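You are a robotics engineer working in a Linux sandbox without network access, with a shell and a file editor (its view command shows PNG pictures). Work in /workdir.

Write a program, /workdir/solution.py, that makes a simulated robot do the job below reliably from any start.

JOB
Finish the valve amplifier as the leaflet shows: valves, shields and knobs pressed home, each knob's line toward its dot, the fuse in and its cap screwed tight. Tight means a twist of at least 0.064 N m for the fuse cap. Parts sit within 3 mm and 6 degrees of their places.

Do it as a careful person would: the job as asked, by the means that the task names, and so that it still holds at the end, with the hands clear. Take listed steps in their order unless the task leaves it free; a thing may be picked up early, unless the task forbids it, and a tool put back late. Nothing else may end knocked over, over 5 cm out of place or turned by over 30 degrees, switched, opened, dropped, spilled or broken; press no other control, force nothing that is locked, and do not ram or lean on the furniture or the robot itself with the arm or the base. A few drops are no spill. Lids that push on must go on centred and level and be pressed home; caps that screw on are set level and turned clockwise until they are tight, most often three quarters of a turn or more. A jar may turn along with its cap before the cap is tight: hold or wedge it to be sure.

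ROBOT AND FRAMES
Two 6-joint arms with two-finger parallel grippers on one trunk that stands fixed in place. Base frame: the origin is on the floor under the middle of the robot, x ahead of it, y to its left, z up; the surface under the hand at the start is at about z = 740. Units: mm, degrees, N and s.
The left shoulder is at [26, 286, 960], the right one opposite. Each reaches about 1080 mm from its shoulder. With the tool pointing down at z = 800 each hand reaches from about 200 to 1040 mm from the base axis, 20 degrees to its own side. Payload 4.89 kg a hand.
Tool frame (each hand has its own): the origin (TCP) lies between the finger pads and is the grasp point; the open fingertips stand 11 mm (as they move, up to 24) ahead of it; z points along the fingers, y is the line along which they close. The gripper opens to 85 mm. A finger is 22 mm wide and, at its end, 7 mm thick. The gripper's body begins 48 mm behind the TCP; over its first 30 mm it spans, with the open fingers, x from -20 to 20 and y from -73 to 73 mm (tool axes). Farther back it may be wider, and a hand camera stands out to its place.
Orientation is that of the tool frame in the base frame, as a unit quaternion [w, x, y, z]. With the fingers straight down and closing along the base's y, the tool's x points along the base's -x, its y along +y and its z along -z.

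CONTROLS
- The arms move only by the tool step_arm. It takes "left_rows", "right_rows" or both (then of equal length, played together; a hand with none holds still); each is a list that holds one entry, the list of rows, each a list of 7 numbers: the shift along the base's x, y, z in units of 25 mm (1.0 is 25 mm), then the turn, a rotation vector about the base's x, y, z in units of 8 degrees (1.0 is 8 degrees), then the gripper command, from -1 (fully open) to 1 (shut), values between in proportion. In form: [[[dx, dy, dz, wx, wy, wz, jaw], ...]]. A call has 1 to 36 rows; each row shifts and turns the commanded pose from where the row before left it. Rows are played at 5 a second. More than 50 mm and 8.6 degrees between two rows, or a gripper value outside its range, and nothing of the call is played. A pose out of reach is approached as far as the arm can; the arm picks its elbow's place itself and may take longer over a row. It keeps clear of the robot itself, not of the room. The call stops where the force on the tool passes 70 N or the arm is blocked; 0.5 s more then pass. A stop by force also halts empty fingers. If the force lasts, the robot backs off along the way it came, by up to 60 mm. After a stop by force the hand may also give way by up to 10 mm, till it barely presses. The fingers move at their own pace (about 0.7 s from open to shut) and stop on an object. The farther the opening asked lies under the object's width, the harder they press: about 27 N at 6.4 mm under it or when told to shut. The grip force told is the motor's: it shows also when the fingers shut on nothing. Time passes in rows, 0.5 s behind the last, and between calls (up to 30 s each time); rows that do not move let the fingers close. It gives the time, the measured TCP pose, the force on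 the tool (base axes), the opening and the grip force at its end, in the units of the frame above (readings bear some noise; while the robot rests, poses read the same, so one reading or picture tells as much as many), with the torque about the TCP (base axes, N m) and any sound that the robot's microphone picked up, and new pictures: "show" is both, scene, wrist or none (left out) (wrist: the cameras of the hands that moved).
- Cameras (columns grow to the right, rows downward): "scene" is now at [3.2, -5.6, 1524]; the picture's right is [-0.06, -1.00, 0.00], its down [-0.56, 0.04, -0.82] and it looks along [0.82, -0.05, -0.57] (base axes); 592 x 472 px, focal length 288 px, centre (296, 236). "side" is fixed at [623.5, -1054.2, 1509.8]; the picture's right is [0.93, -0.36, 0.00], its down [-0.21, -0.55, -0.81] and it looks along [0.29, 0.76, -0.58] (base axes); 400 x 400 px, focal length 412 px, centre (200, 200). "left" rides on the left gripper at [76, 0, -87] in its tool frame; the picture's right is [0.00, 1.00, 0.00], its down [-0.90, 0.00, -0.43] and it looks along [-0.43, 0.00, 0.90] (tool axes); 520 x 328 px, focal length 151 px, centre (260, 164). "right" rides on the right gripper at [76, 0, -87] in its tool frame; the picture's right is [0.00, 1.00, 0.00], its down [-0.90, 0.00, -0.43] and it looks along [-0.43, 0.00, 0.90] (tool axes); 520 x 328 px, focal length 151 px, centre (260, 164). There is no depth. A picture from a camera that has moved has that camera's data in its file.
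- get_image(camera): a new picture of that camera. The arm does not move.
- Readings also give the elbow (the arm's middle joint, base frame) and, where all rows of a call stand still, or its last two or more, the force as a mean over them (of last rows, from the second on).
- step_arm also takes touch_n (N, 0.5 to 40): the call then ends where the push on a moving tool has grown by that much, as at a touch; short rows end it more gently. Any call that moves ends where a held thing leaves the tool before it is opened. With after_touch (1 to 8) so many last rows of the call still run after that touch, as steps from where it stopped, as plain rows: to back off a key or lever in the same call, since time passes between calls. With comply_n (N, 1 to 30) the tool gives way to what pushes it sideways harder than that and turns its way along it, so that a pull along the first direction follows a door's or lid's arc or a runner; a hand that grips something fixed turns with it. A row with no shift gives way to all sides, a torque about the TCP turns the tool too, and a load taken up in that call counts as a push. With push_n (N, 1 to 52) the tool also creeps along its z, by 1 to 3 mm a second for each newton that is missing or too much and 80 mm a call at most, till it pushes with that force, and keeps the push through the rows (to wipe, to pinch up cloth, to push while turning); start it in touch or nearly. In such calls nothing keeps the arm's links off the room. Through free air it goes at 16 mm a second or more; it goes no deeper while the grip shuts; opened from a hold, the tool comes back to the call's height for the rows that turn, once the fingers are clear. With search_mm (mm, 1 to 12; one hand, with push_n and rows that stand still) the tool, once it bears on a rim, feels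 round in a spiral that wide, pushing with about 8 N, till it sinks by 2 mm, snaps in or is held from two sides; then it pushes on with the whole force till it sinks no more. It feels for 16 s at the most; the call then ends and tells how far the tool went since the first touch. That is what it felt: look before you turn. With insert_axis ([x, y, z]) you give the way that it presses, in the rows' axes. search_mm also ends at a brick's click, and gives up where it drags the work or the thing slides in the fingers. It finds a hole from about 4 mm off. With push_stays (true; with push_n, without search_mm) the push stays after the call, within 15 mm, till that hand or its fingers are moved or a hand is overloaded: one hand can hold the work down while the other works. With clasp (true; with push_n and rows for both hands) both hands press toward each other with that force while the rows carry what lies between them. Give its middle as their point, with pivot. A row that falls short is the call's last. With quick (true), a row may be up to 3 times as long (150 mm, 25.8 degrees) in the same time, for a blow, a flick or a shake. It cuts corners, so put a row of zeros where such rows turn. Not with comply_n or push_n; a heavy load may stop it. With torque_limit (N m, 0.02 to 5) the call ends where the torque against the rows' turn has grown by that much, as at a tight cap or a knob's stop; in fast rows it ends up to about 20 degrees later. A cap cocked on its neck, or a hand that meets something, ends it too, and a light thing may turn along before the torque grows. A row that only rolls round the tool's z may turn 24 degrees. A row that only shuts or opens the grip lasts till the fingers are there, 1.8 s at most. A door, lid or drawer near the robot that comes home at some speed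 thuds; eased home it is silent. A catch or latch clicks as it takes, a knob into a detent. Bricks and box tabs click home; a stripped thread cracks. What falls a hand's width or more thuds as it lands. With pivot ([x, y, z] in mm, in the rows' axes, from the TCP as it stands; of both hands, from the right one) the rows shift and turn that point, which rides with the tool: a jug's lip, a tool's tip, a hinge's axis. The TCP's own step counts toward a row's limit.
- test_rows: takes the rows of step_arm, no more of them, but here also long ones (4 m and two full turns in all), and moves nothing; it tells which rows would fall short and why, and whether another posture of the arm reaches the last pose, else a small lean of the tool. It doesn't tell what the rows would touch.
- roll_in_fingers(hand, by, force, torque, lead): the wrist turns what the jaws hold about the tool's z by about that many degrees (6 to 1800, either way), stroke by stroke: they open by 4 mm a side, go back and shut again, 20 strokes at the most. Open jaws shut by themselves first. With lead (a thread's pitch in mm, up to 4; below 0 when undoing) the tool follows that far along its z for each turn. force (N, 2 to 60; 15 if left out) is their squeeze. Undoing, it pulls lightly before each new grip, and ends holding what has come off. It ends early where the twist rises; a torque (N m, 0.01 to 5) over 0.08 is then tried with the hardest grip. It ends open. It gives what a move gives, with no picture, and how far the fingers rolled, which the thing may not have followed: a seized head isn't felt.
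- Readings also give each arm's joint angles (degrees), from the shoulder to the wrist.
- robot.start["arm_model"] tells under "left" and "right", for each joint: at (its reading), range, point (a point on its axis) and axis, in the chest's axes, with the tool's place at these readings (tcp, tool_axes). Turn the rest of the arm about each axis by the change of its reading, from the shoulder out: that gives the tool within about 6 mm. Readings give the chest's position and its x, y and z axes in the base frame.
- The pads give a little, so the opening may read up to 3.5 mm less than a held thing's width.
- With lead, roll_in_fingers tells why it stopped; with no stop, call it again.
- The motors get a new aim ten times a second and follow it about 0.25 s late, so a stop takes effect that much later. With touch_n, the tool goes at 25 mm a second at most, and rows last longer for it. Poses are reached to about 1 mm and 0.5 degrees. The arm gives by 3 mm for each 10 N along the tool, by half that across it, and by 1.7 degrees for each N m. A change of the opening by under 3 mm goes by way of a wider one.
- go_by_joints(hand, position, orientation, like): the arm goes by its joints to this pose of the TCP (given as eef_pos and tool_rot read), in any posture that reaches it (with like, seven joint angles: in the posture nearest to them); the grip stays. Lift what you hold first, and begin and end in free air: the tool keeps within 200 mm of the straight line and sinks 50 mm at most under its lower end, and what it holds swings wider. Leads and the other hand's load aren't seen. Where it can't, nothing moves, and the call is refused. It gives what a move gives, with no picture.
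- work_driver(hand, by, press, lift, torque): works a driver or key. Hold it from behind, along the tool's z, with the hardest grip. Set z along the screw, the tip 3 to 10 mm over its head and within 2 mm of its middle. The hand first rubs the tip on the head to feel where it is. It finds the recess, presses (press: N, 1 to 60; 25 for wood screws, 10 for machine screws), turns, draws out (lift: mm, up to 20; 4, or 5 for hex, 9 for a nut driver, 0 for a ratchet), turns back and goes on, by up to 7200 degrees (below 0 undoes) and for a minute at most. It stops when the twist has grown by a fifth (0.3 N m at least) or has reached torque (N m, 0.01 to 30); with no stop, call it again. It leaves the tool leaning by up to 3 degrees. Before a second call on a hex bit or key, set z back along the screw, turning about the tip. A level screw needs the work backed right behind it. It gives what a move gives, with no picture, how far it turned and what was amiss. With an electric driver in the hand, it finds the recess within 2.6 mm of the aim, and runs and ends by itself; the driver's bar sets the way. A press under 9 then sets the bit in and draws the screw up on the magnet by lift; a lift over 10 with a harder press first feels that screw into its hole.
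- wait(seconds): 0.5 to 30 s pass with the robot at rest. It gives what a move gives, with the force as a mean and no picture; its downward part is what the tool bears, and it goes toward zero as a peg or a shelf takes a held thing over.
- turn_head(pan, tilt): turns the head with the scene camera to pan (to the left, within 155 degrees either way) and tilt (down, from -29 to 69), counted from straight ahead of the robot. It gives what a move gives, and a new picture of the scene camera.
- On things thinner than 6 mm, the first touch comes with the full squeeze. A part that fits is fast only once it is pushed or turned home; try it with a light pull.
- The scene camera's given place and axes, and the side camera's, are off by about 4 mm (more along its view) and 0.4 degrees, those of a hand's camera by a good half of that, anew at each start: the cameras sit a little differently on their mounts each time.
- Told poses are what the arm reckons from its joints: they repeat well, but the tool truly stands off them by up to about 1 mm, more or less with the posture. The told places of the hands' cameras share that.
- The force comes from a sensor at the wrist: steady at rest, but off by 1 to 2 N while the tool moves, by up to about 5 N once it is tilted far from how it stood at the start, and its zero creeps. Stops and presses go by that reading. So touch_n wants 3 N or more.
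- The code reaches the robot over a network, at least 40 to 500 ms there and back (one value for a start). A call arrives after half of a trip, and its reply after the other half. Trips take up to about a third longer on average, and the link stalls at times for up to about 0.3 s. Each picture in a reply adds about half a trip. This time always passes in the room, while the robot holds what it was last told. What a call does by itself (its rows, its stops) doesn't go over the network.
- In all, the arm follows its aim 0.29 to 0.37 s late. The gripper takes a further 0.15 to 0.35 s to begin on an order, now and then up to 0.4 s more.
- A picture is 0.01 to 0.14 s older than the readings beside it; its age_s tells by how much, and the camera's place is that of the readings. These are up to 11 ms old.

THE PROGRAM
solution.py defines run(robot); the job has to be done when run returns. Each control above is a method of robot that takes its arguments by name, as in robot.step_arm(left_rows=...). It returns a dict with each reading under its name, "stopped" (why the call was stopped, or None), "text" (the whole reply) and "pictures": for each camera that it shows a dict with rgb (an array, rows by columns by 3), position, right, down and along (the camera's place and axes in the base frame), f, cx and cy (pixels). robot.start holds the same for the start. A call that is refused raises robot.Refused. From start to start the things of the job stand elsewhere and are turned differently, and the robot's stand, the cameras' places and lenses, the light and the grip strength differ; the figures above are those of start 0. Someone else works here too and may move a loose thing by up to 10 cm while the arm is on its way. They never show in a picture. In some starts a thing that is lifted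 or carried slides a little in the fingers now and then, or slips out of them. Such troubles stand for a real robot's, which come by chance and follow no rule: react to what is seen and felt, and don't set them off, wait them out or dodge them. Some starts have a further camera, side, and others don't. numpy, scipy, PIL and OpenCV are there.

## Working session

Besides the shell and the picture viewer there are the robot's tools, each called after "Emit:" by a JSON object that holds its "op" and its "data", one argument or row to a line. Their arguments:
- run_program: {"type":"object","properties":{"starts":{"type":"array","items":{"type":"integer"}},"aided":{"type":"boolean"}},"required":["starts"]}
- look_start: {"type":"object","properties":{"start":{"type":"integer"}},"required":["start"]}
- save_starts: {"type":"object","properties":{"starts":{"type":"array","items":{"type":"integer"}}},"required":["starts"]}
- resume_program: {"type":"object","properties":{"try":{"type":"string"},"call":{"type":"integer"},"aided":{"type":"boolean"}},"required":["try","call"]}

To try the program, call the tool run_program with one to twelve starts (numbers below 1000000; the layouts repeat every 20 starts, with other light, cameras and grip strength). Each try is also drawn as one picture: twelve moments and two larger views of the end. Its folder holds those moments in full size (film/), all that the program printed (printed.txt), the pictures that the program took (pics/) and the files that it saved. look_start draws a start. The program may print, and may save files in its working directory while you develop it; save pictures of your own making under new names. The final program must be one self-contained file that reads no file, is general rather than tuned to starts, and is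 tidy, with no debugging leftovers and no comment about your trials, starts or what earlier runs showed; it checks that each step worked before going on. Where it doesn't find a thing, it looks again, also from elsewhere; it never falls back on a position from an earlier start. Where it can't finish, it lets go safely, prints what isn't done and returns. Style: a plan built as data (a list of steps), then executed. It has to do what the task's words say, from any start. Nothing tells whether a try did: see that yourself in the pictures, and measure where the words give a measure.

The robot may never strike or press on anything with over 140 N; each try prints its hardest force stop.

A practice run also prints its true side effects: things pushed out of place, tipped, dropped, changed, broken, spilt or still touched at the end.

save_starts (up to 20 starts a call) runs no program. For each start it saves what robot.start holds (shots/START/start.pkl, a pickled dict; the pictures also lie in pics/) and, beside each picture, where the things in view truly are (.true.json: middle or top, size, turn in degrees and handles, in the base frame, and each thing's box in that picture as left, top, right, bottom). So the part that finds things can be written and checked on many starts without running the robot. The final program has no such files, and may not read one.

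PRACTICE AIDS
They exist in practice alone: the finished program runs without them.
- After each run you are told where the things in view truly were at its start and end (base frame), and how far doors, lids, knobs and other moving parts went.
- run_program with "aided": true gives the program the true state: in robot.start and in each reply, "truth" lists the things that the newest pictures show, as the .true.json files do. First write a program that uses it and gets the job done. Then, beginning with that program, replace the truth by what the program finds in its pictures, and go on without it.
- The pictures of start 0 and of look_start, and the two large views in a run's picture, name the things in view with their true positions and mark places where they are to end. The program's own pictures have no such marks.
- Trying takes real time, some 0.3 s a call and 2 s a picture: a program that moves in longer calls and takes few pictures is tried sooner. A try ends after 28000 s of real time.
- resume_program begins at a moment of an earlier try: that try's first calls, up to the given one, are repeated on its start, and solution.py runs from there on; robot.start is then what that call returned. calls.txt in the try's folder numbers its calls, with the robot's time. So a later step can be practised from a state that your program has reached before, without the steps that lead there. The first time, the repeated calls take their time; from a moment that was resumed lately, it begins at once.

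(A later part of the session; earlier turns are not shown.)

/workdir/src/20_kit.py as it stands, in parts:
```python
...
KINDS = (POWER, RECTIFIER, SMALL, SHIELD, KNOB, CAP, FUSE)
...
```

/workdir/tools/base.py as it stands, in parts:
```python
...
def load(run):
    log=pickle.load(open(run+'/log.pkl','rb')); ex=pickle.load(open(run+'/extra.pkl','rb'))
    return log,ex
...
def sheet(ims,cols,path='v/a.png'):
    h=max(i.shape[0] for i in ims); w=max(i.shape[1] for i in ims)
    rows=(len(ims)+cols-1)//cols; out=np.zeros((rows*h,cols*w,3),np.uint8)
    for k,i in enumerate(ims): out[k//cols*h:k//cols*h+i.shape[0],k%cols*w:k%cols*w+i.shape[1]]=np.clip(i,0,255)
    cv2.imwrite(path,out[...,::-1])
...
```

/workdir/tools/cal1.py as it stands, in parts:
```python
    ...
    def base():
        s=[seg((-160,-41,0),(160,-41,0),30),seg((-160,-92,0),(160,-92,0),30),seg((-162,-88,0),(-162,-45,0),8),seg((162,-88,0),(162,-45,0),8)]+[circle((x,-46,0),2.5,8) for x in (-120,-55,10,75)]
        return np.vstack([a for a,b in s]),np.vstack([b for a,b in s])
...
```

```bash
cd /workdir; cat tools/base.py tools/mkdata.py; cat tools/train.py; grep -v "stops so far" runs/012_start49/notes.txt | cut -c1-260 | head -80
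```

```text
import pickle,glob,types,sys,os,time
os.chdir('/workdir')
_src=''.join(open(f).read() for f in sorted(glob.glob('src/*.py')))+open('dev_log.py').read()
open('/tmp/all_src.py','w').write(_src)
exec(compile(_src,'/tmp/all_src.py','exec'))
def load(run):
    log=pickle.load(open(run+'/log.pkl','rb')); ex=pickle.load(open(run+'/extra.pkl','rb'))
    return log,ex
class FakeArm:
    def __init__(s,name,mount=None): s.name=name; s.mount=np.zeros(6) if mount is None else mount.copy()
    reading=Arm.reading; measured=Arm.measured
def fake_arms(mounts=None,run=None):
    return {n:FakeArm(n,mounts[run,n] if mounts else None) for n in('left','right')}
def view_of(l,arms):
    a=arms[l['cam']]; a.reply=l['read']; return View(l['pic'],a)
def true_chassis(log):
    for l in log:
        for t in l['truth'] or []:
            if t['name']=='amplifier chassis': return level((*t['centre'][:2],794),t['yaw'])
def sheet(ims,cols,path='v/a.png'):
    h=max(i.shape[0] for i in ims); w=max(i.shape[1] for i in ims)
    rows=(len(ims)+cols-1)//cols; out=np.zeros((rows*h,cols*w,3),np.uint8)
    for k,i in enumerate(ims): out[k//cols*h:k//cols*h+i.shape[0],k%cols*w:k%cols*w+i.shape[1]]=np.clip(i,0,255)
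    cv2.imwrite(path,out[...,::-1])
STATIC=sorted(glob.glob('runs/009_*')+glob.glob('runs/010_*')+glob.glob('runs/011_*'),key=lambda r:int(r.split('start')[1]))
HEAD={(975,177):-3,(931,211):-1,(547,-157):179,(770,209):-90,(568,268):178,(571,-222):-179,(658,-400):97,(494,398):184,(755,-357):-88,(734,-460):-88,(835,-286):-12,(941,-295):0,
(505,89):181,(547,-149):180,(712,-446):-88,(748,116):-89,(820,341):52,(881,223):-1,(788,-428):-105,(639,450):92,(954,-230):2,(934,-165):-5,(480,-167):178,(677,-357):-69}
def part_of(t,extra={}):
    k=BYNAME[t['name']]; c=np.array(t['centre']); h=t['yaw']-90; known=t['tilt']<3 or t['tilt']>177
    for (x,y),v in {**HEAD,**extra}.items():
        if np.hypot(x-c[0],y-c[1])<4 and not known: h=v; known=True
    R=turn(Z*h)@turn(Y*t['tilt']) if t['tilt'] else turn(Z*t['yaw'])
    if t['tilt']==0:
        for z in (740,749,753,759):
            if abs(c[2]-k.length/2-z)<1.1: c[2]=z+k.length/2
    p=Part(k,Pose(c-R[:,2]*k.length/2,R)); p.known=known; p.yaw=t['yaw']; return p
def true_parts(log):
    seen={}
    for l in log:
        for t in l['truth']:
            if t['name'] in BYNAME:
                key=next((k for k in seen if k[0]==t['name'] and norm(np.subtract(k[1],t['centre']))<5),(t['name'],tuple(t['centre'])))
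                seen.setdefault(key,t)
    return [part_of(t) for t in seen.values()]
"""run folders -> data/NAME.pkl : jpeg, camera, keypoints (channel, xyz, visible)"""
exec(open('/workdir/tools/base.py').read())
HEAD={(975,177):-3,(931,211):-1,(547,-157):179,(770,209):-90,(568,268):178,(571,-222):-179,(658,-400):97,(494,398):184,(755,-357):-88,(734,-460):-88,(835,-286):-12,(941,-295):0,
(505,89):181,(547,-149):180,(712,-446):-88,(748,116):-89,(820,341):52,(881,223):-1,(788,-428):-105,(639,450):92,(954,-230):2,(934,-165):-5,(480,-167):178,(677,-357):-69}
def part_of(t,extra={}):
    k=BYNAME[t['name']]; c=np.array(t['centre']); h=t['yaw']-90; known=t['tilt']<3 or t['tilt']>177
    for (x,y),v in {**HEAD,**extra}.items():
        if np.hypot(x-c[0],y-c[1])<4 and not known: h=v; known=True
    ax=turn(Z*h)@turn(Y*t['tilt'])@Z
    if t['tilt']==0:
        for z in (740,749,753,759):
            if abs(c[2]-k.length/2-z)<1.1: c[2]=z+k.length/2
    p=Part(k,Pose(c-ax*k.length/2,swing(Z,ax))); p.known=known; p.yaw=t['yaw']; return p
def hidden(C,point,solids,hand):
    ray=C+np.linspace(.03,.97,int(norm(point-C)/4))[:,None]*(point-C)
    if any(s.gap(ray).min()<0 for s in solids): return True
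    d=unit(point-C); v=hand[:,:3]-C; t=v@d
    return bool(((norm(v-t[:,None]*d,axis=1)<hand[:,3]+2.5)&(t>25)&(t<norm(point-C)+3)).any())
def record(l,mount,parts,bench,off):
    v=View(l['pic'],types.SimpleNamespace(mount=mount)); C=v.camera.p; n=l['cam']
    w,x,y,z=l['read'][n+'_tool_rot']; tool=Pose(np.array(l['read'][n+'_eef_pos']),Rotation.from_quat([x,y,z,w]).as_matrix())
    hs=hand_shape(round(min(85,l['read'][n+'_opening']))); hand=carried(tool,hs[hs[:,0]<50])
    fixed=[Box(bench['chassis'],(-165,-95,-45),(165,95,-1)),Box(bench['chassis'],(-162,28,0),(-102,88,55)),Box(bench['chassis'],(102,28,0),(162,88,55)),
           Box(bench['leaflet']@Pose(np.zeros(3),turn(-X*27)),(-210,-1,0),(210,6,295))]
    kp=[]
    for p in parts:
        others=[Rod(q.pose,q.kind.length,q.kind.radius-1) for q in parts if q is not p]
        for e in (0,1):
            pt=p.pose.at(Z*p.kind.length*e); probe=p.pose.at(Z*(p.kind.length if e else min(12,p.kind.length/2)))
            if not (abs(v.project(pt)-v.centre)<v.centre+30).all() or v.camera.local(pt)[2]<20: continue
            inside=bool((abs(v.project(pt)-v.centre)<v.centre-2).all())
            kp.append((KINDS.index(p.kind)*2+e,*(pt+off),p.known and inside and not hidden(C,probe,fixed+others,hand),p.tilt,*(p.middle+off)))
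    jpg=cv2.imencode('.jpg',l['pic']['rgb'],[cv2.IMWRITE_JPEG_QUALITY,97,cv2.IMWRITE_JPEG_SAMPLING_FACTOR,cv2.IMWRITE_JPEG_SAMPLING_FACTOR_444])[1]
    return dict(jpg=jpg,C=C,R=v.camera.R,f=v.focal,c=v.centre,kp=np.array(kp,float).reshape(-1,9),tag=l['tag'])
def static(run):
    log,ex=load(run); ch=true_chassis(log); bench={k:Pose(*v) for k,v in ex['bench'].items()}; bench['chassis']=ch
    arms=fake_arms(); off={}
    for n,arm in arms.items():
        vs=[View(l['pic'],arm) for l in log if l['tag']=='cal' and l['cam']==n]
        c,sh=fit_edges(vs,PLATE_EDGES,ch,(12,8,5,3,2,1.5),free_z=True,mount_of=arm); off[n]=(c.p-ch.p)*(.6,.6,1)
    seen={}
    for l in log:
        for t in l['truth']:
            if t['name'] in BYNAME:
                key=next((k for k in seen if k[0]==t['name'] and norm(np.subtract(k[1],t['centre']))<5),(t['name'],tuple(t['centre'])))
                seen.setdefault(key,[]).append((l['call'],t))
    out=[]
    for l in log:
        parts=[]
        for key,h in seen.items():
            p=part_of(min(h,key=lambda e:abs(e[0]-l['call']))[1])
            if sum(k[0]==key[0] for k in seen)>p.kind.count and not h[0][0]<=l['call']<=h[-1][0]: p.known=False
            parts.append(p)
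        out.append(record(l,arms[l['cam']].mount,parts,bench,off[l['cam']]))
    return out
if __name__=='__main__':
    for run in STATIC:
        d=static(run); pickle.dump(d,open('data/'+run[5:]+'.pkl','wb')); print(run,len(d),sum(len(r['kp']) for r in d),int(sum(r['kp'][:,4].sum() for r in d)),end='; ')
"""python3 train.py OUT STEPS [INIT] [LR]; two worker processes"""
import os; os.environ['OPENBLAS_NUM_THREADS']='1'
import sys,glob,pickle,time,numpy as np,cv2,multiprocessing as mp
from scipy.linalg.blas import sgemm
cv2.setNumThreads(0); F=np.float32
A,B,C=24,32,40
SHAPES=dict(a1=(9,14,A),a2=(9,A,A),b1=(9,A,B),b2=(9,B,B),c1=(9,B,C),c2=(9,C,C),c3=(9,C,C),u1=(1,C,4*B),d=(9,B,B),u2=(1,B,4*A),e=(9,A,A),out=(1,A,14))
def conv(x,w,b,dil=1,relu=True):
    n,h,wd,c=x.shape
    if len(w)==1:
        y=(x.reshape(-1,c)@w[0]+b).reshape(n,h,wd,-1); return y,(x,None,0)
    H,W=h+dil,wd+dil; m=dil*W+dil; M=n*H*W
    buf=np.zeros((M+2*m,c),F); buf[m:m+M].reshape(n,H,W,c)[:,:h,:wd]=x
    y=np.empty((M,w.shape[2]),F); y[:]=b
    for k in range(9):
        o=m+(k//3-1)*dil*W+(k%3-1)*dil
        sgemm(1.,w[k].T,buf[o:o+M].T,1.,y.T,overwrite_c=1)
    y=np.maximum(y.reshape(n,H,W,-1)[:,:h,:wd],0)
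    return y,(buf,y,dil)
def back(g,w,cache,need=True):
    buf,y,dil=cache; n,h,wd,co=g.shape
    if y is None:
        g2=g.reshape(-1,co); return (g2@w[0].T).reshape(n,h,wd,-1),(buf.reshape(len(g2),-1).T@g2)[None],np.ones(len(g2),F)@g2
    H,W=h+dil,wd+dil; m=dil*W+dil; M=n*H*W
    gb=np.zeros((M+2*m,co),F); G=gb[m:m+M]; np.multiply(g,y>0,out=G.reshape(n,H,W,co)[:,:h,:wd])
    gw=np.empty_like(w); gx=np.zeros((M,w.shape[1]),F) if need else None
    for k in range(9):
        o=(k//3-1)*dil*W+(k%3-1)*dil
        gw[k]=buf[m+o:m+o+M].T@G
        if need: sgemm(1.,np.ascontiguousarray(w[k].T).T,gb[m-o:m-o+M].T,1.,gx.T,overwrite_c=1)
    return (gx.reshape(n,H,W,-1)[:,:h,:wd] if need else None),gw,np.ones(M,F)@G
def pool(x): return np.maximum(np.maximum(x[:,::2,::2],x[:,1::2,::2]),np.maximum(x[:,::2,1::2],x[:,1::2,1::2]))
def unpool(g,x,p):
    n,h,w,c=g.shape; return ((x.reshape(n,h,2,w,2,c)==p[:,:,None,:,None])*g[:,:,None,:,None]).reshape(x.shape)
def spread(x): n,h,w,c=x.shape; return x.reshape(n,h,w,2,2,c//4).transpose(0,1,3,2,4,5).reshape(n,2*h,2*w,c//4)
def fold(x): n,h,w,c=x.shape; return x.reshape(n,h//2,2,w//2,2,c).transpose(0,1,3,2,4,5).reshape(n,h//2,w//2,4*c)
def forward(P,x):
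    K={}
    def L(n,x,d=1): y,K[n]=conv(x,P[n],P[n+'_b'],d); return y
    a=L('a2',L('a1',x)); pa=pool(a); b=L('b2',L('b1',pa)); pb=pool(b); c=L('c1',pb); c=c+L('c2',c,2); c=c+L('c3',c,4)
    d=L('d',b+spread(L('u1',c))); e=L('e',a+spread(L('u2',d))); K['x']=(a,pa,b,pb)
    return L('out',e),K
def backward(P,K,g):
    G={}; a,pa,b,pb=K['x']
    def L(n,g,need=True): gx,G[n],G[n+'_b']=back(g,P[n],K[n],need); return gx
    ga=L('e',L('out',g)); gb=L('d',L('u2',fold(ga))); gc=L('u1',fold(gb)); gc=gc+L('c3',gc); gc=gc+L('c2',gc)
    gb=gb+unpool(L('c1',gc),b,pb); ga=ga+unpool(L('b1',L('b2',gb)),a,pa); L('a1',L('a2',ga),False)
    return G
N=112
GX,GY=np.meshgrid(np.arange(N//2)*2+.5-(N-1)/2,np.arange(N//2)*2+.5-(N-1)/2); GX=GX.astype(F); GY=GY.astype(F)
def crop(r,img,rng,centre,z0):
    s=np.exp(rng.uniform(np.log(1.0),np.log(1.35))); a=rng.uniform(0,2*np.pi); fl=rng.choice([-1,1])
    E=np.array([[np.cos(a),np.sin(a)],[-fl*np.sin(a),fl*np.cos(a)]]); Cc=r['C']; H=Cc[2]-z0
    o=centre-(N-1)/2*s*(E[0]+E[1])
    Km=np.array([[r['f'],0,r['c'][0]],[0,r['f'],r['c'][1]],[0,0,1]])
    Hm=Km@r['R'].T@np.array([[*(s*E[0]),0],[*(s*E[1]),0],[*(o-Cc[:2]),-H]]).T
    if min((Hm@[x,y,1])[2] for x in(0,N) for y in(0,N))<8: return None
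    im=cv2.warpPerspective(img,Hm,(N,N),flags=cv2.INTER_CUBIC|cv2.WARP_INVERSE_MAP,borderValue=(128,128,128)).astype(F)
    im=np.maximum(im,1)/F(255)
    g=im.mean(2,keepdims=True); im=np.maximum(g+(im-g)*F(rng.uniform(.75,1.25)),F(.002))
    im=im**F(np.exp(rng.normal()*.15))*np.exp(rng.normal()*.17+rng.normal(size=3)*.06).astype(F)
    if rng.random()<.3: im=cv2.GaussianBlur(im,(0,0),rng.uniform(.4,1.1))
    if rng.random()<.4: im+=cv2.resize(rng.standard_normal((80,80,3),F),(N,N))*F(rng.uniform(0,.03))
    im=(np.clip(im,0,1)-F(.45))*F(3)
    u=E@(centre-Cc[:2])/H
    x=np.concatenate([fold(im[None])[0],(GX*F(s/H)+F(u[0]))[...,None],(GY*F(s/H)+F(u[1]))[...,None]],2)
    T=np.zeros((N//2,N//2,14),F); Wt=np.ones_like(T)
    for k in r['kp']:
        if Cc[2]-k[3]<15: continue
        q=E@(Cc[:2]+(k[1:3]-Cc[:2])*H/(Cc[2]-k[3])-centre)/s
        if abs(q).max()>N/2+25: continue
        d2=(GX-F(q[0]))**2+(GY-F(q[1]))**2; ch=int(k[0])
        if k[4]==1 and abs(q).max()<N/2-3: np.maximum(T[...,ch],np.exp(-d2/F(2*2.4**2)),out=T[...,ch])
        else: Wt[d2<(10**2 if k[4]>=0 else 45**2),ch//2*2:ch//2*2+2]=0
    Wt[T>.05]=1
    return x,T,Wt
def load():
    D=[]
    for f in sorted(glob.glob('/workdir/data/*.pkl')):
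        if not any(h in f for h in os.environ.get('HOLD','@').split(',')): D+=pickle.load(open(f,'rb'))
    for r in D:
        k=r['kp']; d=k[:,1:4]-r['C']; tan=np.hypot(d[:,0],d[:,1])/np.maximum(-d[:,2],1); kind=k[:,0]//2
        r['w']=(k[:,4]==1)*(tan<1.6)*(np.linalg.norm(d,axis=1)<500)*np.where(k[:,5]>10,3,1)*np.array([1,1.3,.7,1,.8,1.5,2])[kind.astype(int)]*np.where(np.linalg.norm(d,axis=1)<230,2.,1)
    return D
def batches(D,rng,n):
    pw=np.array([r['w'].sum()+2 for r in D]); pw/=pw.sum(); pool_=[]
    while True:
        while len(pool_)<60:
            r=D[rng.choice(len(D),p=pw)]; img=cv2.imdecode(r['jpg'],1)
            for _ in range(3):
                Cc=r['C']
                if rng.random()<.75 and r['w'].sum()>0:
                    k=r['kp'][rng.choice(len(r['w']),p=r['w']/r['w'].sum())]; z0=min((k[8] if rng.random()<.6 else 772)+rng.uniform(-15,15),Cc[2]-50)
                    if Cc[2]-k[3]<25: continue
                    c=Cc[:2]+(k[1:3]-Cc[:2])*(Cc[2]-z0)/(Cc[2]-k[3])+rng.uniform(-42,42,2)
                else:
                    z0=min(rng.uniform(755,830),Cc[2]-50); d=r['R']@[(rng.uniform(0,520)-r['c'][0])/r['f'],(rng.uniform(0,230)-r['c'][1])/r['f'],1]
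                    if -d[2]<.6*np.hypot(d[0],d[1]): continue
                    c=Cc[:2]+d[:2]*(Cc[2]-z0)/-d[2]
                s=crop(r,img,rng,c,z0)
                if s: pool_.append(s)
        out=[pool_.pop(rng.integers(len(pool_))) for _ in range(n)]
        yield [np.stack(v) for v in zip(*out)]
def ortho(G):
    X=G/(np.linalg.norm(G)+1e-9); t=X.shape[0]>X.shape[1]; X=X.T if t else X
    for _ in range(5): A_=X@X.T; X=3.4445*X+(-4.775*A_+2.0315*A_@A_)@X
    return X.T if t else X
def quant(w,levels):
    s=np.abs(w).max((0,1),keepdims=True)/levels; return (np.round(w/s)*s).astype(F)
def work(rank,shared,bar,out,steps,init,lr0,D):
    rng=np.random.default_rng(0); P={}
    for n,s in SHAPES.items():
        P[n]=(rng.standard_normal(s)*np.sqrt(2/(s[0]*s[1]))*(.3 if n in('c2','c3','u1','u2','out') else 1)).astype(F); P[n+'_b']=np.zeros(s[2],F)
    P['out_b']-=7
    if init: P=pickle.load(open(init,'rb'))
    names=list(P); sz=np.cumsum([0]+[P[n].size for n in names]); S=np.frombuffer(shared,F).reshape(2,2,-1)
    m={n:0*P[n] for n in P}; v={n:0*P[n] for n in P}; gen=batches(D,np.random.default_rng([rank,int(time.time())]),8); t0=time.time(); acc=[]; gn=None
    for it in range(1,steps+1):
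        G=None; data=next(gen)
        for i in range(0,8,4):
            x,T,Wt=(d[i:i+4] for d in data)
            z,K=forward(P,x); p=1/(1+np.exp(-np.clip(z,-25,25))); g=(p-T)*Wt*(1+T)
            acc.append((float((g*(p-T)).sum()),float((T*T*(1+T)).sum())))
            g=backward(P,K,g); G=g if G is None else {n:G[n]+g[n] for n in g}
        S[it%2,rank,:sz[-1]]=np.concatenate([G[n].ravel() for n in names]); bar.wait(); tot=S[it%2].sum(0)
        nr=float(np.linalg.norm(tot)); gn=nr if gn is None else .98*gn+.02*min(nr,3*gn); tot*=F(min(1,2*gn/nr))
        lr=lr0*min(1,it/100)*min(1,(1-it/steps)/.7+.01)
        for i,n in enumerate(names):
            g=tot[sz[i]:sz[i+1]].reshape(P[n].shape)
            if n.endswith('_b') or n=='out':
                m[n]=.9*m[n]+.1*g; v[n]=.99*v[n]+.01*g*g; P[n]-=F(lr*.4)*m[n]/(np.sqrt(v[n]/(1-.99**it))+1e-8)
            else:
                m[n]=.95*m[n]+g; u=ortho((g+.95*m[n]).reshape(-1,g.shape[2])).reshape(g.shape)
                P[n]*=F(1-lr*.012); P[n]-=F(lr*max(1,g.shape[2]/g.shape[0]/g.shape[1])**.5)*u
        if rank==0 and (it%250==0 or it==20):
            a=np.sum(acc,0); acc=[]; print(it,'rel %.3f'%(a[0]/a[1]),'%.0fs'%(time.time()-t0),flush=True); pickle.dump(P,open(out,'wb'))
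    if rank==0: pickle.dump(P,open(out,'wb'))
if __name__=='__main__':
    D=load(); n=sum(int(np.prod(s))+s[2] for s in SHAPES.values()); print(len(D),n,flush=True)
    shared=mp.RawArray('f',4*n); bar=mp.Barrier(2); a=sys.argv
    args=(shared,bar,a[1],int(a[2]),a[3] if len(a)>3 and a[3]!='-' else None,float(a[4]) if len(a)>4 else .012,D)
    p=mp.Process(target=work,args=(1,*args)); p.start(); work(0,*args); p.join()
9 25 calibrate -> left [ 1.3  0.6 -0.9 -0.2  0.   0.2] [760.   80.  792.8] -90.1
13 35     step_arm ["stopped in row 10 (left hand): the force on the tool changed by as much as was asked; the commanded pose now lies on the row's line, as far along as t"]
13 35 TOUCH left -0.0 792.8 [-0.2, -1.2, 0.8] 0.0
21 60 calibrate -> right [ 1.8  0.2 -3.1  0.   0.3 -0.1] [760.7  80.1 793.6] -90.0
25 69     step_arm ["stopped in row 11 (right hand): the force on the tool changed by as much as was asked; the commanded pose now lies on the row's line, as far along as "]
25 69 TOUCH right -1.0 793.6 [-0.5, -0.1, 1.1] 0.0
39 102 refit_chassis -> share 0.8 [760.4  80.1 793.5] -90.0
44 120 inspect -> valve shield True trust 0.3 err [ 3.3 -1.  -0.1] tilt 91/90
45 124 inspect RAISED Trouble("the right arm didn't get through (stopped in row 13 (right hand): the force on the tool passed its limit at 103 N (the readings are from after the stop); the commanded pose is now the measured one)")
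45 124 survey RAISED Trouble("the right arm didn't get through (stopped in row 13 (right hand): the force on the tool passed its limit at 103 N (the readings are from after the stop); the commanded pose is now the measured one)")
45 124 free_hands
66 162 refit_chassis -> share 0.8 [760.6  80.  793.2] -90.0
71 179 inspect -> valve shield True trust 0.4 err [ 2.3 -1.7 -0.2] tilt 91/90
72 182 inspect RAISED Trouble("the right arm didn't get through (stopped in row 13 (right hand): the force on the tool passed its limit at 79 N (the readings are from after the stop); the commanded pose is now the measured one)")
72 182 survey RAISED Trouble("the right arm didn't get through (stopped in row 13 (right hand): the force on the tool passed its limit at 79 N (the readings are from after the stop); the commanded pose is now the measured one)")
83 207 refit_chassis -> share 0.9 [760.4  79.8 793.4] -90.0
88 228 inspect -> valve shield True trust 0.4 err [ 2.7 -1.8 -0.1] tilt 90/90
88 228 survey -> 15 [('valve shield', [758.0, -359.0, 754.0], 90, np.float64(0.42)), ('power valve', [608.0, 169.0, 789.0], 0, np.float64(0.45))] [974.1  94.7 740. ]
90 238 inspect -> power valve True trust 0.8 err [-0.1  0.2 -0.5] tilt 0/0
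90 238 pick_up left power valve [689.9 418.2 798.5] tilt 0.0 pitch 0.0 cost 0.1 left power valve
91 240 close_on err [-0.3  0.4 -0.5] tilt 0/0 open 44
95 249 close_on -> True 29.1
96 251 pick_up -> True 29.1
97 255 refit_chassis -> share 0.9 [759.8  79.9 793.4] -90.1
100 263 press -> True foot [-62.1  59.    1.7]
102 266 let_go ->
102 266 confirm evidence 0.8 err [-0.2 -0.2 -0.6] tilt 0/1
104 273 confirm 0.7 0.8 err [-0.2 -0.2 -0.6] tilt 0/1
106 277 inspect -> power valve True trust 0.7 err [ 0.5  1.1 -0.5] tilt 0/0
106 277 pick_up left power valve [608.5 170.1 789.5] tilt 0.0 pitch 0.0 cost 0.3 right power valve
107 279 close_on err [ 0.3  0.5 -0.5] tilt 0/0 open 44
111 288 close_on -> True 30.1
112 290 pick_up -> True 30.1
114 298 refit_chassis -> share 0.9 [759.8  79.9 793.4] -90.0
117 306 press -> True foot [-0.8 58.6  0.7]
119 309 let_go ->
119 309 confirm evidence 0.6 err [-0.2 -0.1 -0.6] tilt 0/0
121 315 confirm 0.6 1.1 err [-0.2 -0.1 -0.6] tilt 0/0
123 320 inspect -> rectifier valve True trust 0.7 err [-0.2  0.8 -0.5] tilt 0/0
123 320 pick_up left rectifier valve [923.8 280.8 788.5] tilt 0.0 pitch 0.0 cost 0.7 rectifier
124 325 close_on err [ 0.5  0.3 -0.5] tilt 0/0 open 44
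128 334 close_on -> True 29.4
129 335 pick_up -> True 29.4
130 340 refit_chassis -> share 0.9 [760.   80.  793.4] -90.1
133 348 press -> True foot [62.2 58.6  0.4]
135 351 let_go ->
135 351 confirm evidence 0.6 err [-0.1 -0.1 -0.6] tilt 0/0
137 356 confirm 0.6 1.1 err [-0.1 -0.1 -0.6] tilt 0/0
139 361 inspect -> small valve True trust 0.6 err [ 0.2 -0.1  0.9] tilt 0/0
141 365 inspect -> small valve True trust 0.7 err [-0.6 -0.1  0.9] tilt 0/0
143 369 inspect -> small valve True trust 0.7 err [ 0.5 -0.1  0.9] tilt 0/0
143 369 pick_up left small valve [800.5 374.9 788.9] tilt 0.0 pitch 0.0 cost -0.2 valve V1
144 374 close_on err [0.2 0.5 0.9] tilt 0/0 open 33
148 383 close_on -> True 20.8
149 384 pick_up -> True 20.8
150 387 refit_chassis -> share 0.9 [760.2  79.8 793.4] -90.0
153 396 press -> True foot [-115.1   -7.1   -0.6]
155 399 let_go ->
155 399 confirm evidence 0.1 err [ 0.3 -0.2  0.2] tilt 0/0
157 406 confirm 0.1 0.7 err [ 0.3 -0.2  0.2] tilt 0/0
159 410 inspect -> small valve True trust 0.7 err [ 0.7 -0.2  0.9] tilt 0/0
159 410 pick_up left small valve [735.7 374.8 788.9] tilt 0.0 pitch 0.0 cost -0.0 valve V2
160 412 close_on err [0.8 0.3 0.9] tilt 0/0 open 33
164 421 close_on -> True 20.8
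165 423 pick_up -> True 20.8
166 426 refit_chassis -> share 0.9 [760.3  79.7 793.4] -90.1
169 434 press -> True foot [-55.2  -7.7   0.4]
171 438 let_go ->
171 438 confirm evidence 0.2 err [ 0.3 -0.2  0.2] tilt 0/0
173 444 confirm 0.2 0.5 err [ 0.3 -0.2  0.2] tilt 0/0
175 449 inspect -> small valve True trust 0.7 err [0.5 0.1 0.9] tilt 0/0
175 449 pick_up left small valve [865.5 375.1 788.9] tilt 0.0 pitch 0.0 cost 0.0 valve V3
176 451 close_on err [0.1 0.3 0.9] tilt 0/0 open 33
180 460 close_on -> True 20.8
181 461 pick_up -> True 20.8
182 466 refit_chassis -> share 0.9 [760.3  80.  793.4] -90.1
185 476 press -> True foot [ 5.6 -7.1  0.3]
187 479 let_go ->
187 479 confirm evidence 0.4 err [ 0.3 -0.   0.2] tilt 0/0
189 486 confirm 0.4 0.6 err [ 0.3 -0.   0.2] tilt 0/0
```

```bash
cd /workdir; grep -v "stops so far" runs/012_start49/notes.txt | cut -c1-220 | sed -n '105,160p'; sed -n 40,50p runs/012_start49/calls.txt; python3 - <<'E'
exec(open('tools/base.py').read())
log,ex=load('runs/012_start49')
for c in ex['calls'][42:47]:
    r=c[4]; print(c[0],c[1],c[2],c[3],{k:r[k] for k in r if k.startswith('right')},c[5])
for l in log:
    if l['call']==44:
        print(l['state']['bench']); 
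        for p in l['state']['parts']: print(KINDS[p[0]].name,p[1][0].round(),p[1][1][:,2].round(2),round(p[4],2))
E
```

```text
233 616 close_on -> False 40.9
233 616 pick_up -> False 40.9
238 630 inspect -> valve shield True trust 0.3 err [ 2.  -1.  -0.1] tilt 91/90
238 630 pick_up right valve shield [ 757.  -358.   753.9] tilt 90.6 pitch 45.0 cost 8.3 [ 570.9 -120.   739.5]
239 635 close_on err [ 1.7 -0.9 -0.1] tilt 91/90 open 41
242 641 close_on -> False 40.9
242 641 pick_up -> False 40.9
247 654 inspect -> valve shield True trust 0.4 err [ 2.3 -1.5 -0.1] tilt 91/90
247 654 pick_up right valve shield [ 757.3 -358.5  753.9] tilt 91.1 pitch 45.0 cost 10.9 [ 570.9 -120.   739.5]
248 660 close_on err [ 2.5 -1.4 -0.1] tilt 91/90 open 41
251 665 close_on -> False 40.9
251 665 pick_up -> False 40.9
256 677 inspect -> valve shield True trust 0.3 err [ 2.3 -1.9 -0.1] tilt 90/90
256 677 pick_up right valve shield [ 757.3 -358.9  753.9] tilt 90.3 pitch 45.0 cost 14.2 [ 570.9 -120.   739.5]
257 683 close_on err [ 2.8 -1.6 -0.1] tilt 90/90 open 41
260 689 close_on -> False 40.9
260 689 pick_up -> False 40.9
265 703 inspect -> valve shield True trust 0.4 err [ 2.2 -1.4 -0.2] tilt 91/90
265 703 pick_up right valve shield [ 757.2 -358.4  753.8] tilt 90.7 pitch 45.0 cost 17.1 [ 570.9 -120.   739.5]
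266 709 close_on err [ 2.2 -1.4 -0.2] tilt 91/90 open 41
269 714 close_on -> False 40.9
269 714 pick_up -> False 40.9
274 728 inspect -> valve shield True trust 0.3 err [ 2.1 -1.9 -0.2] tilt 91/90
274 728 pick_up right valve shield [ 757.1 -358.9  753.8] tilt 90.5 pitch 45.0 cost 20.3 [ 570.9 -120.   739.5]
275 734 close_on err [ 1.8 -1.5 -0.2] tilt 91/90 open 41
278 739 close_on -> False 40.9
278 739 pick_up -> False 40.9
283 754 inspect -> valve shield True trust 0.4 err [ 2.1 -1.3 -0.1] tilt 90/90
283 754 pick_up right valve shield [ 757.1 -358.3  753.9] tilt 90.3 pitch 45.0 cost 23.1 [ 570.9 -120.   739.5]
284 760 close_on err [ 2.3 -1.1 -0. ] tilt 90/90 open 41
287 765 close_on -> False 40.9
287 765 pick_up -> False 40.9
292 780 inspect -> valve shield True trust 0.3 err [ 2.4 -1.2 -0.2] tilt 91/90
292 780 pick_up right valve shield [ 757.4 -358.2  753.8] tilt 90.7 pitch 45.0 cost 26.3 [ 570.9 -120.   739.5]
293 785 close_on err [ 2.2 -1.1 -0.2] tilt 91/90 open 41
296 791 close_on -> False 40.9
296 791 pick_up -> False 40.9
296 791 free_hands
312 826 refit_chassis -> share 0.8 [760.2  80.2 793.4] -89.9
317 840 inspect -> valve shield True trust 0.4 err [ 2.2 -0.7 -0.2] tilt 90/90
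317 840 survey -> 15 [('valve shield', [757.0, -358.0, 754.0], 90, np.float64(0.42))] [974.2  92.  740. ]
322 852 inspect -> valve shield True trust 0.4 err [ 2.7 -0.7 -0.1] tilt 90/90
322 852 pick_up right valve shield [ 757.7 -357.7  753.9] tilt 90.2 pitch 45.0 cost 29.1 [ 571.  -120.2  739.5]
323 857 close_on err [ 2.6 -0.7 -0.1] tilt 90/90 open 41
326 862 close_on -> False 41.2
326 862 pick_up -> False 41.2
331 877 inspect -> valve shield True trust 0.4 err [ 2.6 -0.3 -0.1] tilt 90/90
331 877 pick_up right valve shield [ 757.6 -357.3  753.9] tilt 90.4 pitch 45.0 cost 32.1 [ 571.  -120.2  739.5]
332 883 close_on err [ 2.3 -0.3 -0.1] tilt 90/90 open 41
335 888 close_on -> False 41.2
335 888 pick_up -> False 41.2
340 904 inspect -> valve shield True trust 0.4 err [ 2.3 -1.4 -0.2] tilt 90/90
340 904 pick_up right valve shield [ 757.3 -358.4  753.8] tilt 90.4 pitch 45.0 cost 34.8 [ 571.  -120.2  739.5]
341 909 close_on err [ 2.5 -1.3 -0.2] tilt 90/90 open 41
344 914 close_on -> False 41.2
344 914 pick_up -> False 41.2
40 109.0 s step_arm
41 110.8 s step_arm
42 113.4 s step_arm
43 116.3 s step_arm
44 120.0 s step_arm
45 123.7 s step_arm
46 124.9 s step_arm
47 126.2 s step_arm
48 127.4 s step_arm
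49 128.6 s step_arm
50 129.8 s step_arm
43 step_arm inspect {'show': 'wrist'} {'right_eef_pos': [812.2, -305.1, 816.4], 'right_tool_rot': [-0.001, -0.384, 0.923, -0.002], 'right_ft_force': [-0.3, 0.0, 0.3], 'right_ft_torque': [-0.01, -0.04, 0.01], 'right_opening': 85.2, 'right_finger_force': 0.2, 'right_joint angles': [-1.4, 46.6, 0.0, 73.1, 119.7, 90.3, -46.5], 'right_elbow': [369.0, -420.0, 1252.1], "right joints allow a turn about the tool's z of": [220.0, -120.0]} []
44 step_arm inspect {'show': 'wrist'} {'right_eef_pos': [836.2, -331.6, 837.2], 'right_tool_rot': [0.143, 0.378, 0.913, 0.06], 'right_ft_force': [0.0, 0.5, -0.3], 'right_ft_torque': [-0.1, 0.01, -0.03], 'right_opening': 85.2, 'right_finger_force': 0.1, 'right_joint angles': [-3.8, 42.5, 0.0, 84.7, 145.0, 88.8, 41.4], 'right_elbow': [346.9, -431.9, 1273.9], "right joints allow a turn about the tool's z of": [130.0, -210.0]} []
45 step_arm inspect {'show': 'wrist'} {'right_eef_pos': [789.4, -620.2, 896.1], 'right_tool_rot': [0.024, 0.403, 0.915, -0.009], 'right_ft_force': [-3.7, 8.8, 4.0], 'right_ft_torque': [-0.5, 0.14, -0.74], 'right_opening': 81.2, 'right_finger_force': 2.7, 'right_joint angles': [-25.3, 39.9, 0.0, 73.1, 115.8, 90.9, 22.3], 'right_elbow': [310.1, -530.0, 1286.0], "right joints allow a turn about the tool's z of": [150.0, -190.0]} ['stops so far: 1, the hardest at 103 N', 'stopped in row 13 (right hand): the force on the tool passed its limit at 103 N (the readings are from after the stop); the commanded pose is now the ']
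46 step_arm free_hands {'show': 'none'} {'right_eef_pos': [789.4, -619.9, 896.4], 'right_tool_rot': [0.022, 0.399, 0.917, 0.001], 'right_ft_force': [-0.3, 3.7, 2.1], 'right_mean force': [-0.54, 4.33, 2.04], 'right_ft_torque': [-0.21, 0.13, -0.25], 'right_opening': 78.4, 'right_finger_force': 0.1, 'right_joint angles': [-25.6, 39.8, 0.0, 73.1, 115.5, 89.8, 21.5], 'right_elbow': [309.0, -531.1, 1286.0]} ['stops so far: 1, the hardest at 103 N']
47 step_arm free_hands {'show': 'none'} {'right_eef_pos': [789.4, -619.9, 896.4], 'right_tool_rot': [0.023, 0.399, 0.917, 0.002], 'right_ft_force': [-0.5, 4.0, 1.6], 'right_mean force': [-0.3, 4.03, 1.94], 'right_ft_torque': [-0.25, 0.1, -0.24], 'right_opening': 78.4, 'right_finger_force': 0.0, 'right_joint angles': [-25.6, 39.8, 0.0, 73.1, 115.5, 89.8, 21.5], 'right_elbow': [309.0, -531.1, 1286.0]} ['stops so far: 1, the hardest at 103 N']
{'chassis': (array([760.4243151 ,  80.08920292, 793.4918757 ]), array([[ 8.26170148e-04,  9.99999659e-01,  0.00000000e+00],
       [-9.99999659e-01,  8.26170148e-04,  0.00000000e+00],
       [ 0.00000000e+00,  0.00000000e+00,  1.00000000e+00]])), 'mat': (array([791.05631948,  79.92550958, 748.4772022 ]), array([[-4.09689550e-04,  9.99999916e-01,  0.00000000e+00],
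       [-9.99999916e-01, -4.09689550e-04,  0.00000000e+00],
       [ 0.00000000e+00,  0.00000000e+00,  1.00000000e+00]])), 'rack': (array([785.10383601, 344.87727498, 766.736263  ]), array([[-7.83980421e-04,  9.99999693e-01,  0.00000000e+00],
       [-9.99999693e-01, -7.83980421e-04,  0.00000000e+00],
       [ 0.00000000e+00,  0.00000000e+00,  1.00000000e+00]])), 'leaflet': (array([973.41681875,  95.14520344, 740.00037257]), array([[ 0.00474735,  0.99998873,  0.        ],
       [-0.99998873,  0.00474735,  0.        ],
       [ 0.        ,  0.        ,  1.        ]]))}
control knob [ 813. -291.  748.] [0. 0. 1.] 0.97
control knob [ 773. -239.  748.] [0. 0. 1.] 0.73
valve shield [ 863. -393.  739.] [0. 0. 1.] 0.83
valve shield [ 757. -327.  754.] [ 0.01 -1.   -0.01] 0.33
control knob [ 818. -127.  748.] [0. 0. 1.] 1
fuse [689. 345. 754.] [0. 0. 1.] 0.72
control knob [900. 134. 748.] [0. 0. 1.] 1
fuse cap [ 638. -211.  748.] [0. 0. 1.] 0.95
small valve [735. 375. 760.] [0. 0. 1.] 0.58
valve shield [ 843. -228.  748.] [0. 0. 1.] 1
small valve [799. 375. 760.] [0. 0. 1.] 0.8
power valve [690. 419. 748.] [0. 0. 1.] 0.61
small valve [864. 375. 760.] [0. 0. 1.] 0.74
rectifier valve [924. 280. 748.] [0. 0. 1.] 0.68
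power valve [608. 169. 739.] [0. 0. 1.] 0.53
fuse [ 715. -705.  743.] [ 0.39 -0.92 -0.  ] 0.27
```

```bash
cd /workdir; python3 - <<'E'
exec(open('tools/base.py').read())
log,ex=load('runs/012_start49')
ims=[l['pic']['rgb'] for l in log if l['call'] in (44,45,239,240) ]
st=pickle.load(open('shots/9/start.pkl','rb'))
ims.append(st['pictures']['scene']['rgb'])
if 'side' in st['pictures']: ims.append(st['pictures']['side']['rgb'])
sheet(ims,3)
for c in ex['calls'][238:242]:
    r=c[4]; print(c[0],c[1],c[2],c[3],{k:r[k] for k in r if k.startswith('right') and 'joint' not in k},c[5])
E
ls runs/012_start49 runs/012_start49/film; cat runs/012_start49/printed.txt | cut -c1-200 | head -20
```

```text
239 step_arm pick_up {'show': 'wrist'} {'right_eef_pos': [757.7, -373.4, 812.4], 'right_tool_rot': [-0.282, 0.634, 0.669, 0.266], 'right_ft_force': [-0.1, 0.4, 0.0], 'right_ft_torque': [-0.1, -0.06, 0.03], 'right_opening': 40.9, 'right_finger_force': 0.1, 'right_elbow': [345.0, -521.1, 1259.0]} ['hardest press of base, trunk or arm so far: 66 N', 'stops so far: 3, the hardest at 103 N']
240 step_arm pick_up {'show': 'none'} {'right_eef_pos': [757.6, -373.4, 812.5], 'right_tool_rot': [-0.281, 0.637, 0.666, 0.267], 'right_ft_force': [-0.2, 0.8, 0.0], 'right_ft_torque': [-0.15, -0.08, 0.01], 'right_opening': 40.9, 'right_finger_force': 0.0, 'right_elbow': [344.2, -521.2, 1260.1]} ['hardest press of base, trunk or arm so far: 66 N', 'stops so far: 3, the hardest at 103 N']
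241 step_arm pick_up {'show': 'none', 'touch_n': 4.0} {'right_eef_pos': [758.6, -367.3, 794.5], 'right_tool_rot': [-0.274, 0.633, 0.672, 0.268], 'right_ft_force': [0.1, -0.7, -0.6], 'right_ft_torque': [0.01, -0.07, 0.04], 'right_opening': 40.9, 'right_finger_force': 0.1, 'right_elbow': [352.9, -522.1, 1251.2]} ['the right forearm leant on something, up to 69 N', 'hardest press of base, trunk or arm so far: 68 N', 'stops so far: 4, the hardest at 103 N', 'stopped in row 10 (right hand): the arm was blocked (forearm on something outside); the commanded pose is now the measured one']
242 step_arm pick_up {'show': 'none'} {'right_eef_pos': [759.9, -370.3, 809.4], 'right_tool_rot': [-0.274, 0.634, 0.671, 0.269], 'right_ft_force': [-0.2, 0.2, -0.9], 'right_ft_torque': [-0.02, -0.09, -0.01], 'right_opening': 40.9, 'right_finger_force': 0.1, 'right_elbow': [346.1, -519.9, 1257.9]} ['the right forearm leant on something, up to 38 N', 'hardest press of base, trunk or arm so far: 68 N', 'stops so far: 4, the hardest at 103 N']
runs/012_start49:
calls.txt
extra.pkl
film
film.png
log.pkl
notes.txt
pics
printed.txt
solution.py

runs/012_start49/film:
00_0s.png
01_60s.png
02_109s.png
03_179s.png
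04_285s.png
05_449s.png
06_624s.png
07_815s.png
08_1010s.png
09_1244s.png
10_1533s.png
11_1855s.png
Couldn't find the parts: the right arm didn't get through (stopped in row 13 (right hand): the force on the tool passed its limit at 103 N (the readings are from after the stop); the commanded pose is
Couldn't look again: the right arm didn't get through (stopped in row 13 (right hand): the force on the tool passed its limit at 79 N (the readings are from after the stop); the commanded pose is now 
Couldn't fit the shield V3: the valve shield couldn't be picked up.
Couldn't fit the shield V3: the valve shield couldn't be picked up.
Couldn't fit the shield V3: the valve shield couldn't be picked up.
Couldn't look again: the fuse can't be looked at.
Couldn't fit the shield V3: the valve shield couldn't be picked up.
Couldn't look again: the fuse can't be looked at.
Couldn't fit the shield V3: the valve shield couldn't be picked up.
Couldn't look again: the fuse can't be looked at.
Not done: fit the shield V3; fit the fuse; fit the fuse cap; screw the fuse cap tight; fit the gain knob; turn the gain knob to its dot; fit the bass knob; turn the bass knob to its dot; fit the trebl
t 1855 calls 700 pics 502 real 2172
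```

View /workdir/v/a.png

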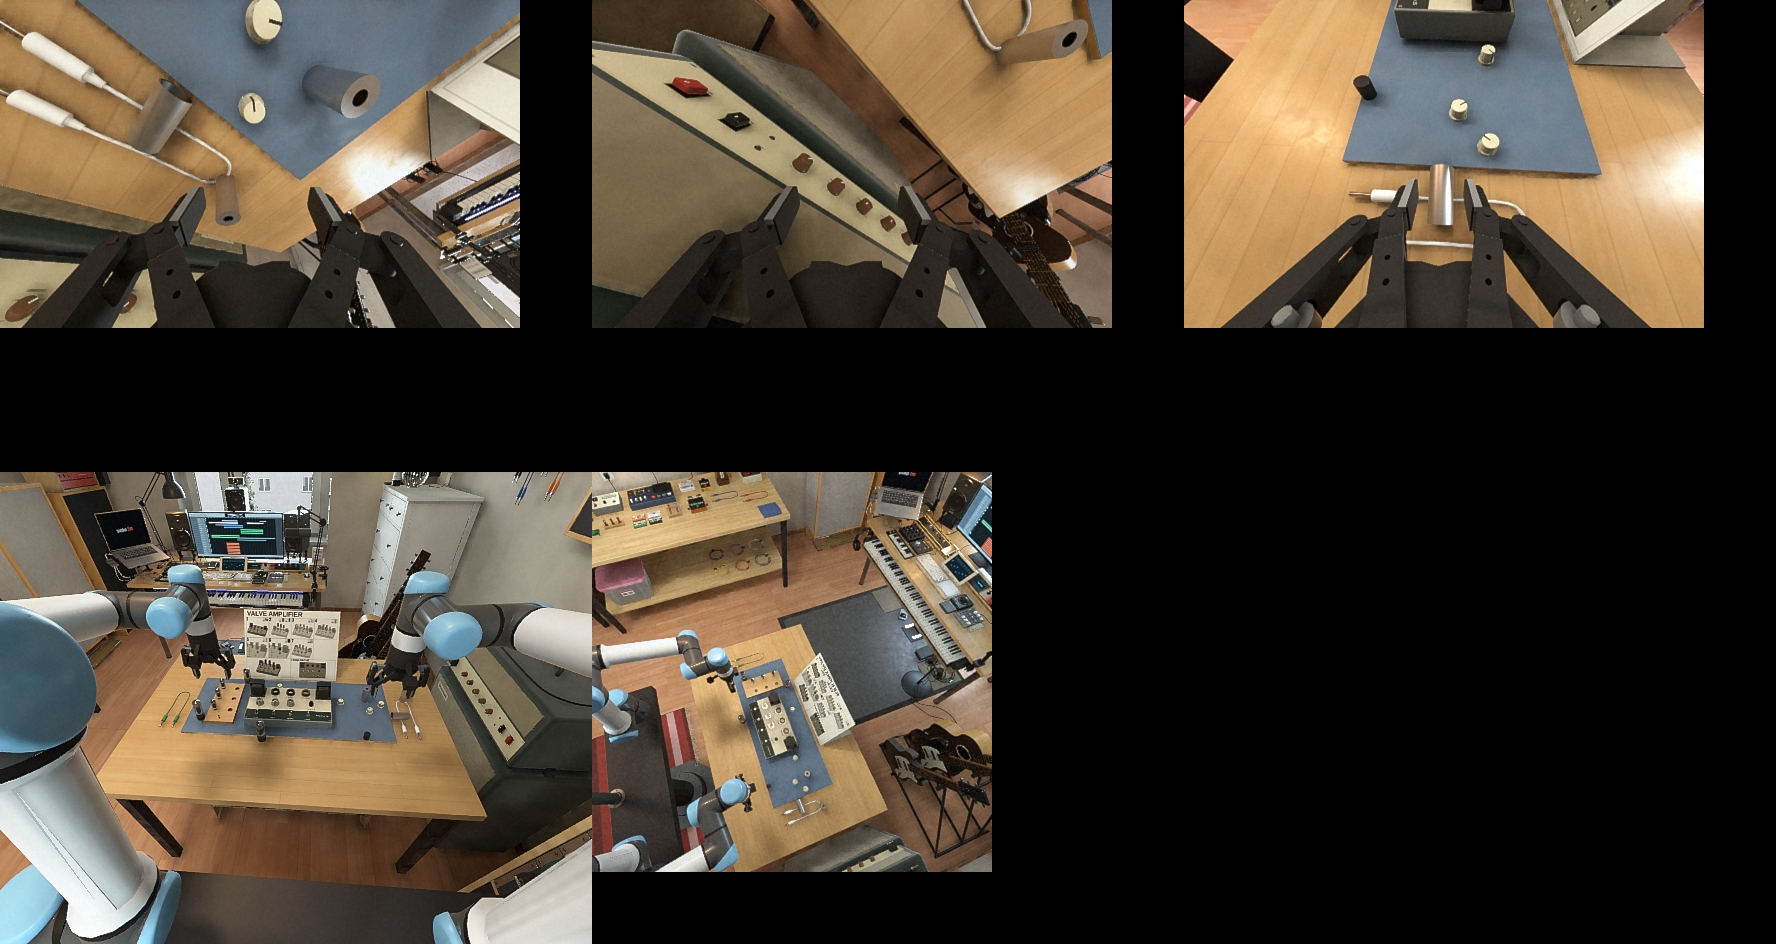

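```bash
cd /workdir; python3 - <<'E'
exec(open('tools/base.py').read())
for h in (0,1):
    ims=[]
    for i in range(10*h,10*h+10):
        st=pickle.load(open(f'shots/{i}/start.pkl','rb'))
        im=st['pictures']['scene']['rgb'].copy(); cv2.putText(im,str(i),(5,30),0,1,(255,0,0),2); ims.append(im)
    sheet(ims,4 if 0 else 3,f'v/s{h}.png')
E
cat v/summ.txt | head -50
```

```text
== 0 ['scene', 'right', 'left', 'side'] [537.4, 158.3, 1085.9] [522.6, -203.3, 1047.3] [-3.6, 34.4] [-0.1, -0.1, 960.0] 151.0 151.0 288.2
    amplifier chassis [760.0, -70.0, 800.0] [330.0, 190.0, 102.0] -90.0 0 [749.0, 851.0] 
    control knob [659.0, -440.0, 758.0] [26.0, 26.0, 19.0] 16.0 0 [749.0, 768.0] 
    control knob [735.0, -536.0, 749.0] [26.0, 26.0, 19.0] -103.0 0 [740.0, 759.0] 
    control knob [776.0, -408.0, 758.0] [26.0, 26.0, 19.0] 26.0 0 [749.0, 768.0] 
    control knob [784.0, -310.0, 758.0] [26.0, 26.0, 19.0] -102.0 0 [749.0, 768.0] 
    fuse cap [923.0, -469.0, 761.0] [23.0, 23.0, 25.0] -142.0 0 [749.0, 774.0] 
    power valve [676.0, 282.0, 799.0] [32.0, 32.0, 100.0] 83.0 0 [749.0, 849.0] 
    power valve [906.0, -11.0, 799.0] [32.0, 32.0, 100.0] 127.0 0 [749.0, 849.0] 
    rectifier valve [906.0, 101.0, 789.0] [32.0, 32.0, 80.0] -60.0 0 [749.0, 829.0] 
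    small valve [735.0, 225.0, 788.0] [21.0, 21.0, 58.0] -90.0 0 [759.0, 817.0] 
    small valve [800.0, 225.0, 788.0] [21.0, 21.0, 58.0] -90.0 0 [759.0, 817.0] 
    small valve [865.0, 225.0, 788.0] [21.0, 21.0, 58.0] -90.0 0 [759.0, 817.0] 
    valve rack [785.0, 195.0, 757.0] [110.0, 230.0, 17.0] -90.0 0 [749.0, 766.0] 
    valve shield [900.0, -227.0, 781.0] [29.0, 29.0, 64.0] 43.0 0 [749.0, 812.0] 
    valve shield [921.0, -102.0, 781.0] [29.0, 29.0, 64.0] -124.0 0 [749.0, 812.0] 
    valve shield [932.0, -379.0, 781.0] [29.0, 29.0, 64.0] -180.0 0 [749.0, 812.0] 
== 1 ['scene', 'right', 'left', 'side'] [488.7, 358.2, 1112.5] [558.1, -51.8, 1061.7] None [-0.0, -0.1, 960.0] 151.0 151.0 477.0
    amplifier chassis [660.0, 80.0, 800.0] [330.0, 190.0, 102.0] -90.0 0 [749.0, 851.0] 
    amplifier project board [690.0, 80.0, 744.0] [800.0, 330.0, 9.0] -90.0 0 [740.0, 749.0] 
    control knob [540.0, -116.0, 758.0] [26.0, 26.0, 19.0] 166.0 0 [749.0, 768.0] 
    control knob [654.0, -270.0, 758.0] [26.0, 26.0, 19.0] -74.0 0 [749.0, 768.0] 
    control knob [791.0, -12.0, 758.0] [26.0, 26.0, 19.0] 113.0 0 [749.0, 768.0] 
    control knob [804.0, 100.0, 758.0] [26.0, 26.0, 19.0] 88.0 0 [749.0, 768.0] 
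    fuse cap [584.0, -307.0, 761.0] [23.0, 23.0, 25.0] 13.0 0 [749.0, 774.0] 
    power valve [494.0, 398.0, 761.0] [32.0, 32.0, 100.0] -87.0 98 [735.0, 786.0] 
    power valve [514.0, 324.0, 790.0] [32.0, 32.0, 100.0] -99.0 0 [740.0, 840.0] 
    rectifier valve [577.0, 451.0, 789.0] [32.0, 32.0, 80.0] 77.0 0 [749.0, 829.0] 
    small valve [635.0, 375.0, 788.0] [21.0, 21.0, 58.0] -90.0 0 [759.0, 817.0] 
    small valve [700.0, 375.0, 788.0] [21.0, 21.0, 58.0] -90.0 0 [759.0, 817.0] 
    small valve [765.0, 375.0, 788.0] [21.0, 21.0, 58.0] -90.0 0 [759.0, 817.0] 
    valve shield [537.0, -55.0, 781.0] [29.0, 29.0, 64.0] 177.0 0 [749.0, 812.0] 
    valve shield [599.0, -131.0, 781.0] [29.0, 29.0, 64.0] 53.0 0 [749.0, 812.0] 
    valve shield [788.0, -160.0, 781.0] [29.0, 29.0, 64.0] 19.0 0 [749.0, 812.0] 
== 2 ['scene', 'right', 'left', 'side'] [598.8, 408.8, 1019.5] [551.5, -97.7, 1065.9] [1.2, 44.3] [0.1, -0.0, 959.9] 151.0 151.0 253.3
    amplifier chassis [760.0, 80.0, 800.0] [330.0, 190.0, 102.0] -90.0 0 [749.0, 851.0] 
    control knob [586.0, -36.0, 749.0] [26.0, 26.0, 19.0] 73.0 0 [740.0, 759.0] 
    control knob [909.0, -202.0, 758.0] [26.0, 26.0, 19.0] 49.0 0 [749.0, 768.0] 
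    control knob [916.0, -311.0, 758.0] [26.0, 26.0, 19.0] 147.0 0 [749.0, 768.0] 
    control knob [935.0, -154.0, 758.0] [26.0, 26.0, 19.0] -104.0 0 [749.0, 768.0] 
    fuse cap [735.0, -242.0, 761.0] [23.0, 23.0, 25.0] -95.0 0 [749.0, 774.0] 
    power valve [832.0, 444.0, 799.0] [32.0, 32.0, 100.0] 46.0 0 [749.0, 849.0] 
    power valve [929.0, 142.0, 799.0] [32.0, 32.0, 100.0] 176.0 0 [749.0, 849.0] 
    rectifier valve [606.0, 109.0, 780.0] [32.0, 32.0, 80.0] -109.0 0 [740.0, 820.0] 
    small valve [735.0, 375.0, 788.0] [21.0, 21.0, 58.0] -90.0 0 [759.0, 817.0] 
    small valve [800.0, 375.0, 788.0] [21.0, 21.0, 58.0] -90.0 0 [759.0, 817.0] 
    small valve [865.0, 375.0, 788.0] [21.0, 21.0, 58.0] -90.0 0 [759.0, 817.0] 
    valve rack [785.0, 345.0, 757.0] [110.0, 230.0, 17.0] -90.0 0 [749.0, 766.0] 
    valve shield [607.0, -363.0, 772.0] [29.0, 29.0, 64.0] 139.0 0 [740.0, 803.0] 
    valve shield [760.0, -118.0, 781.0] [29.0, 29.0, 64.0] -35.0 0 [749.0, 812.0] 
```

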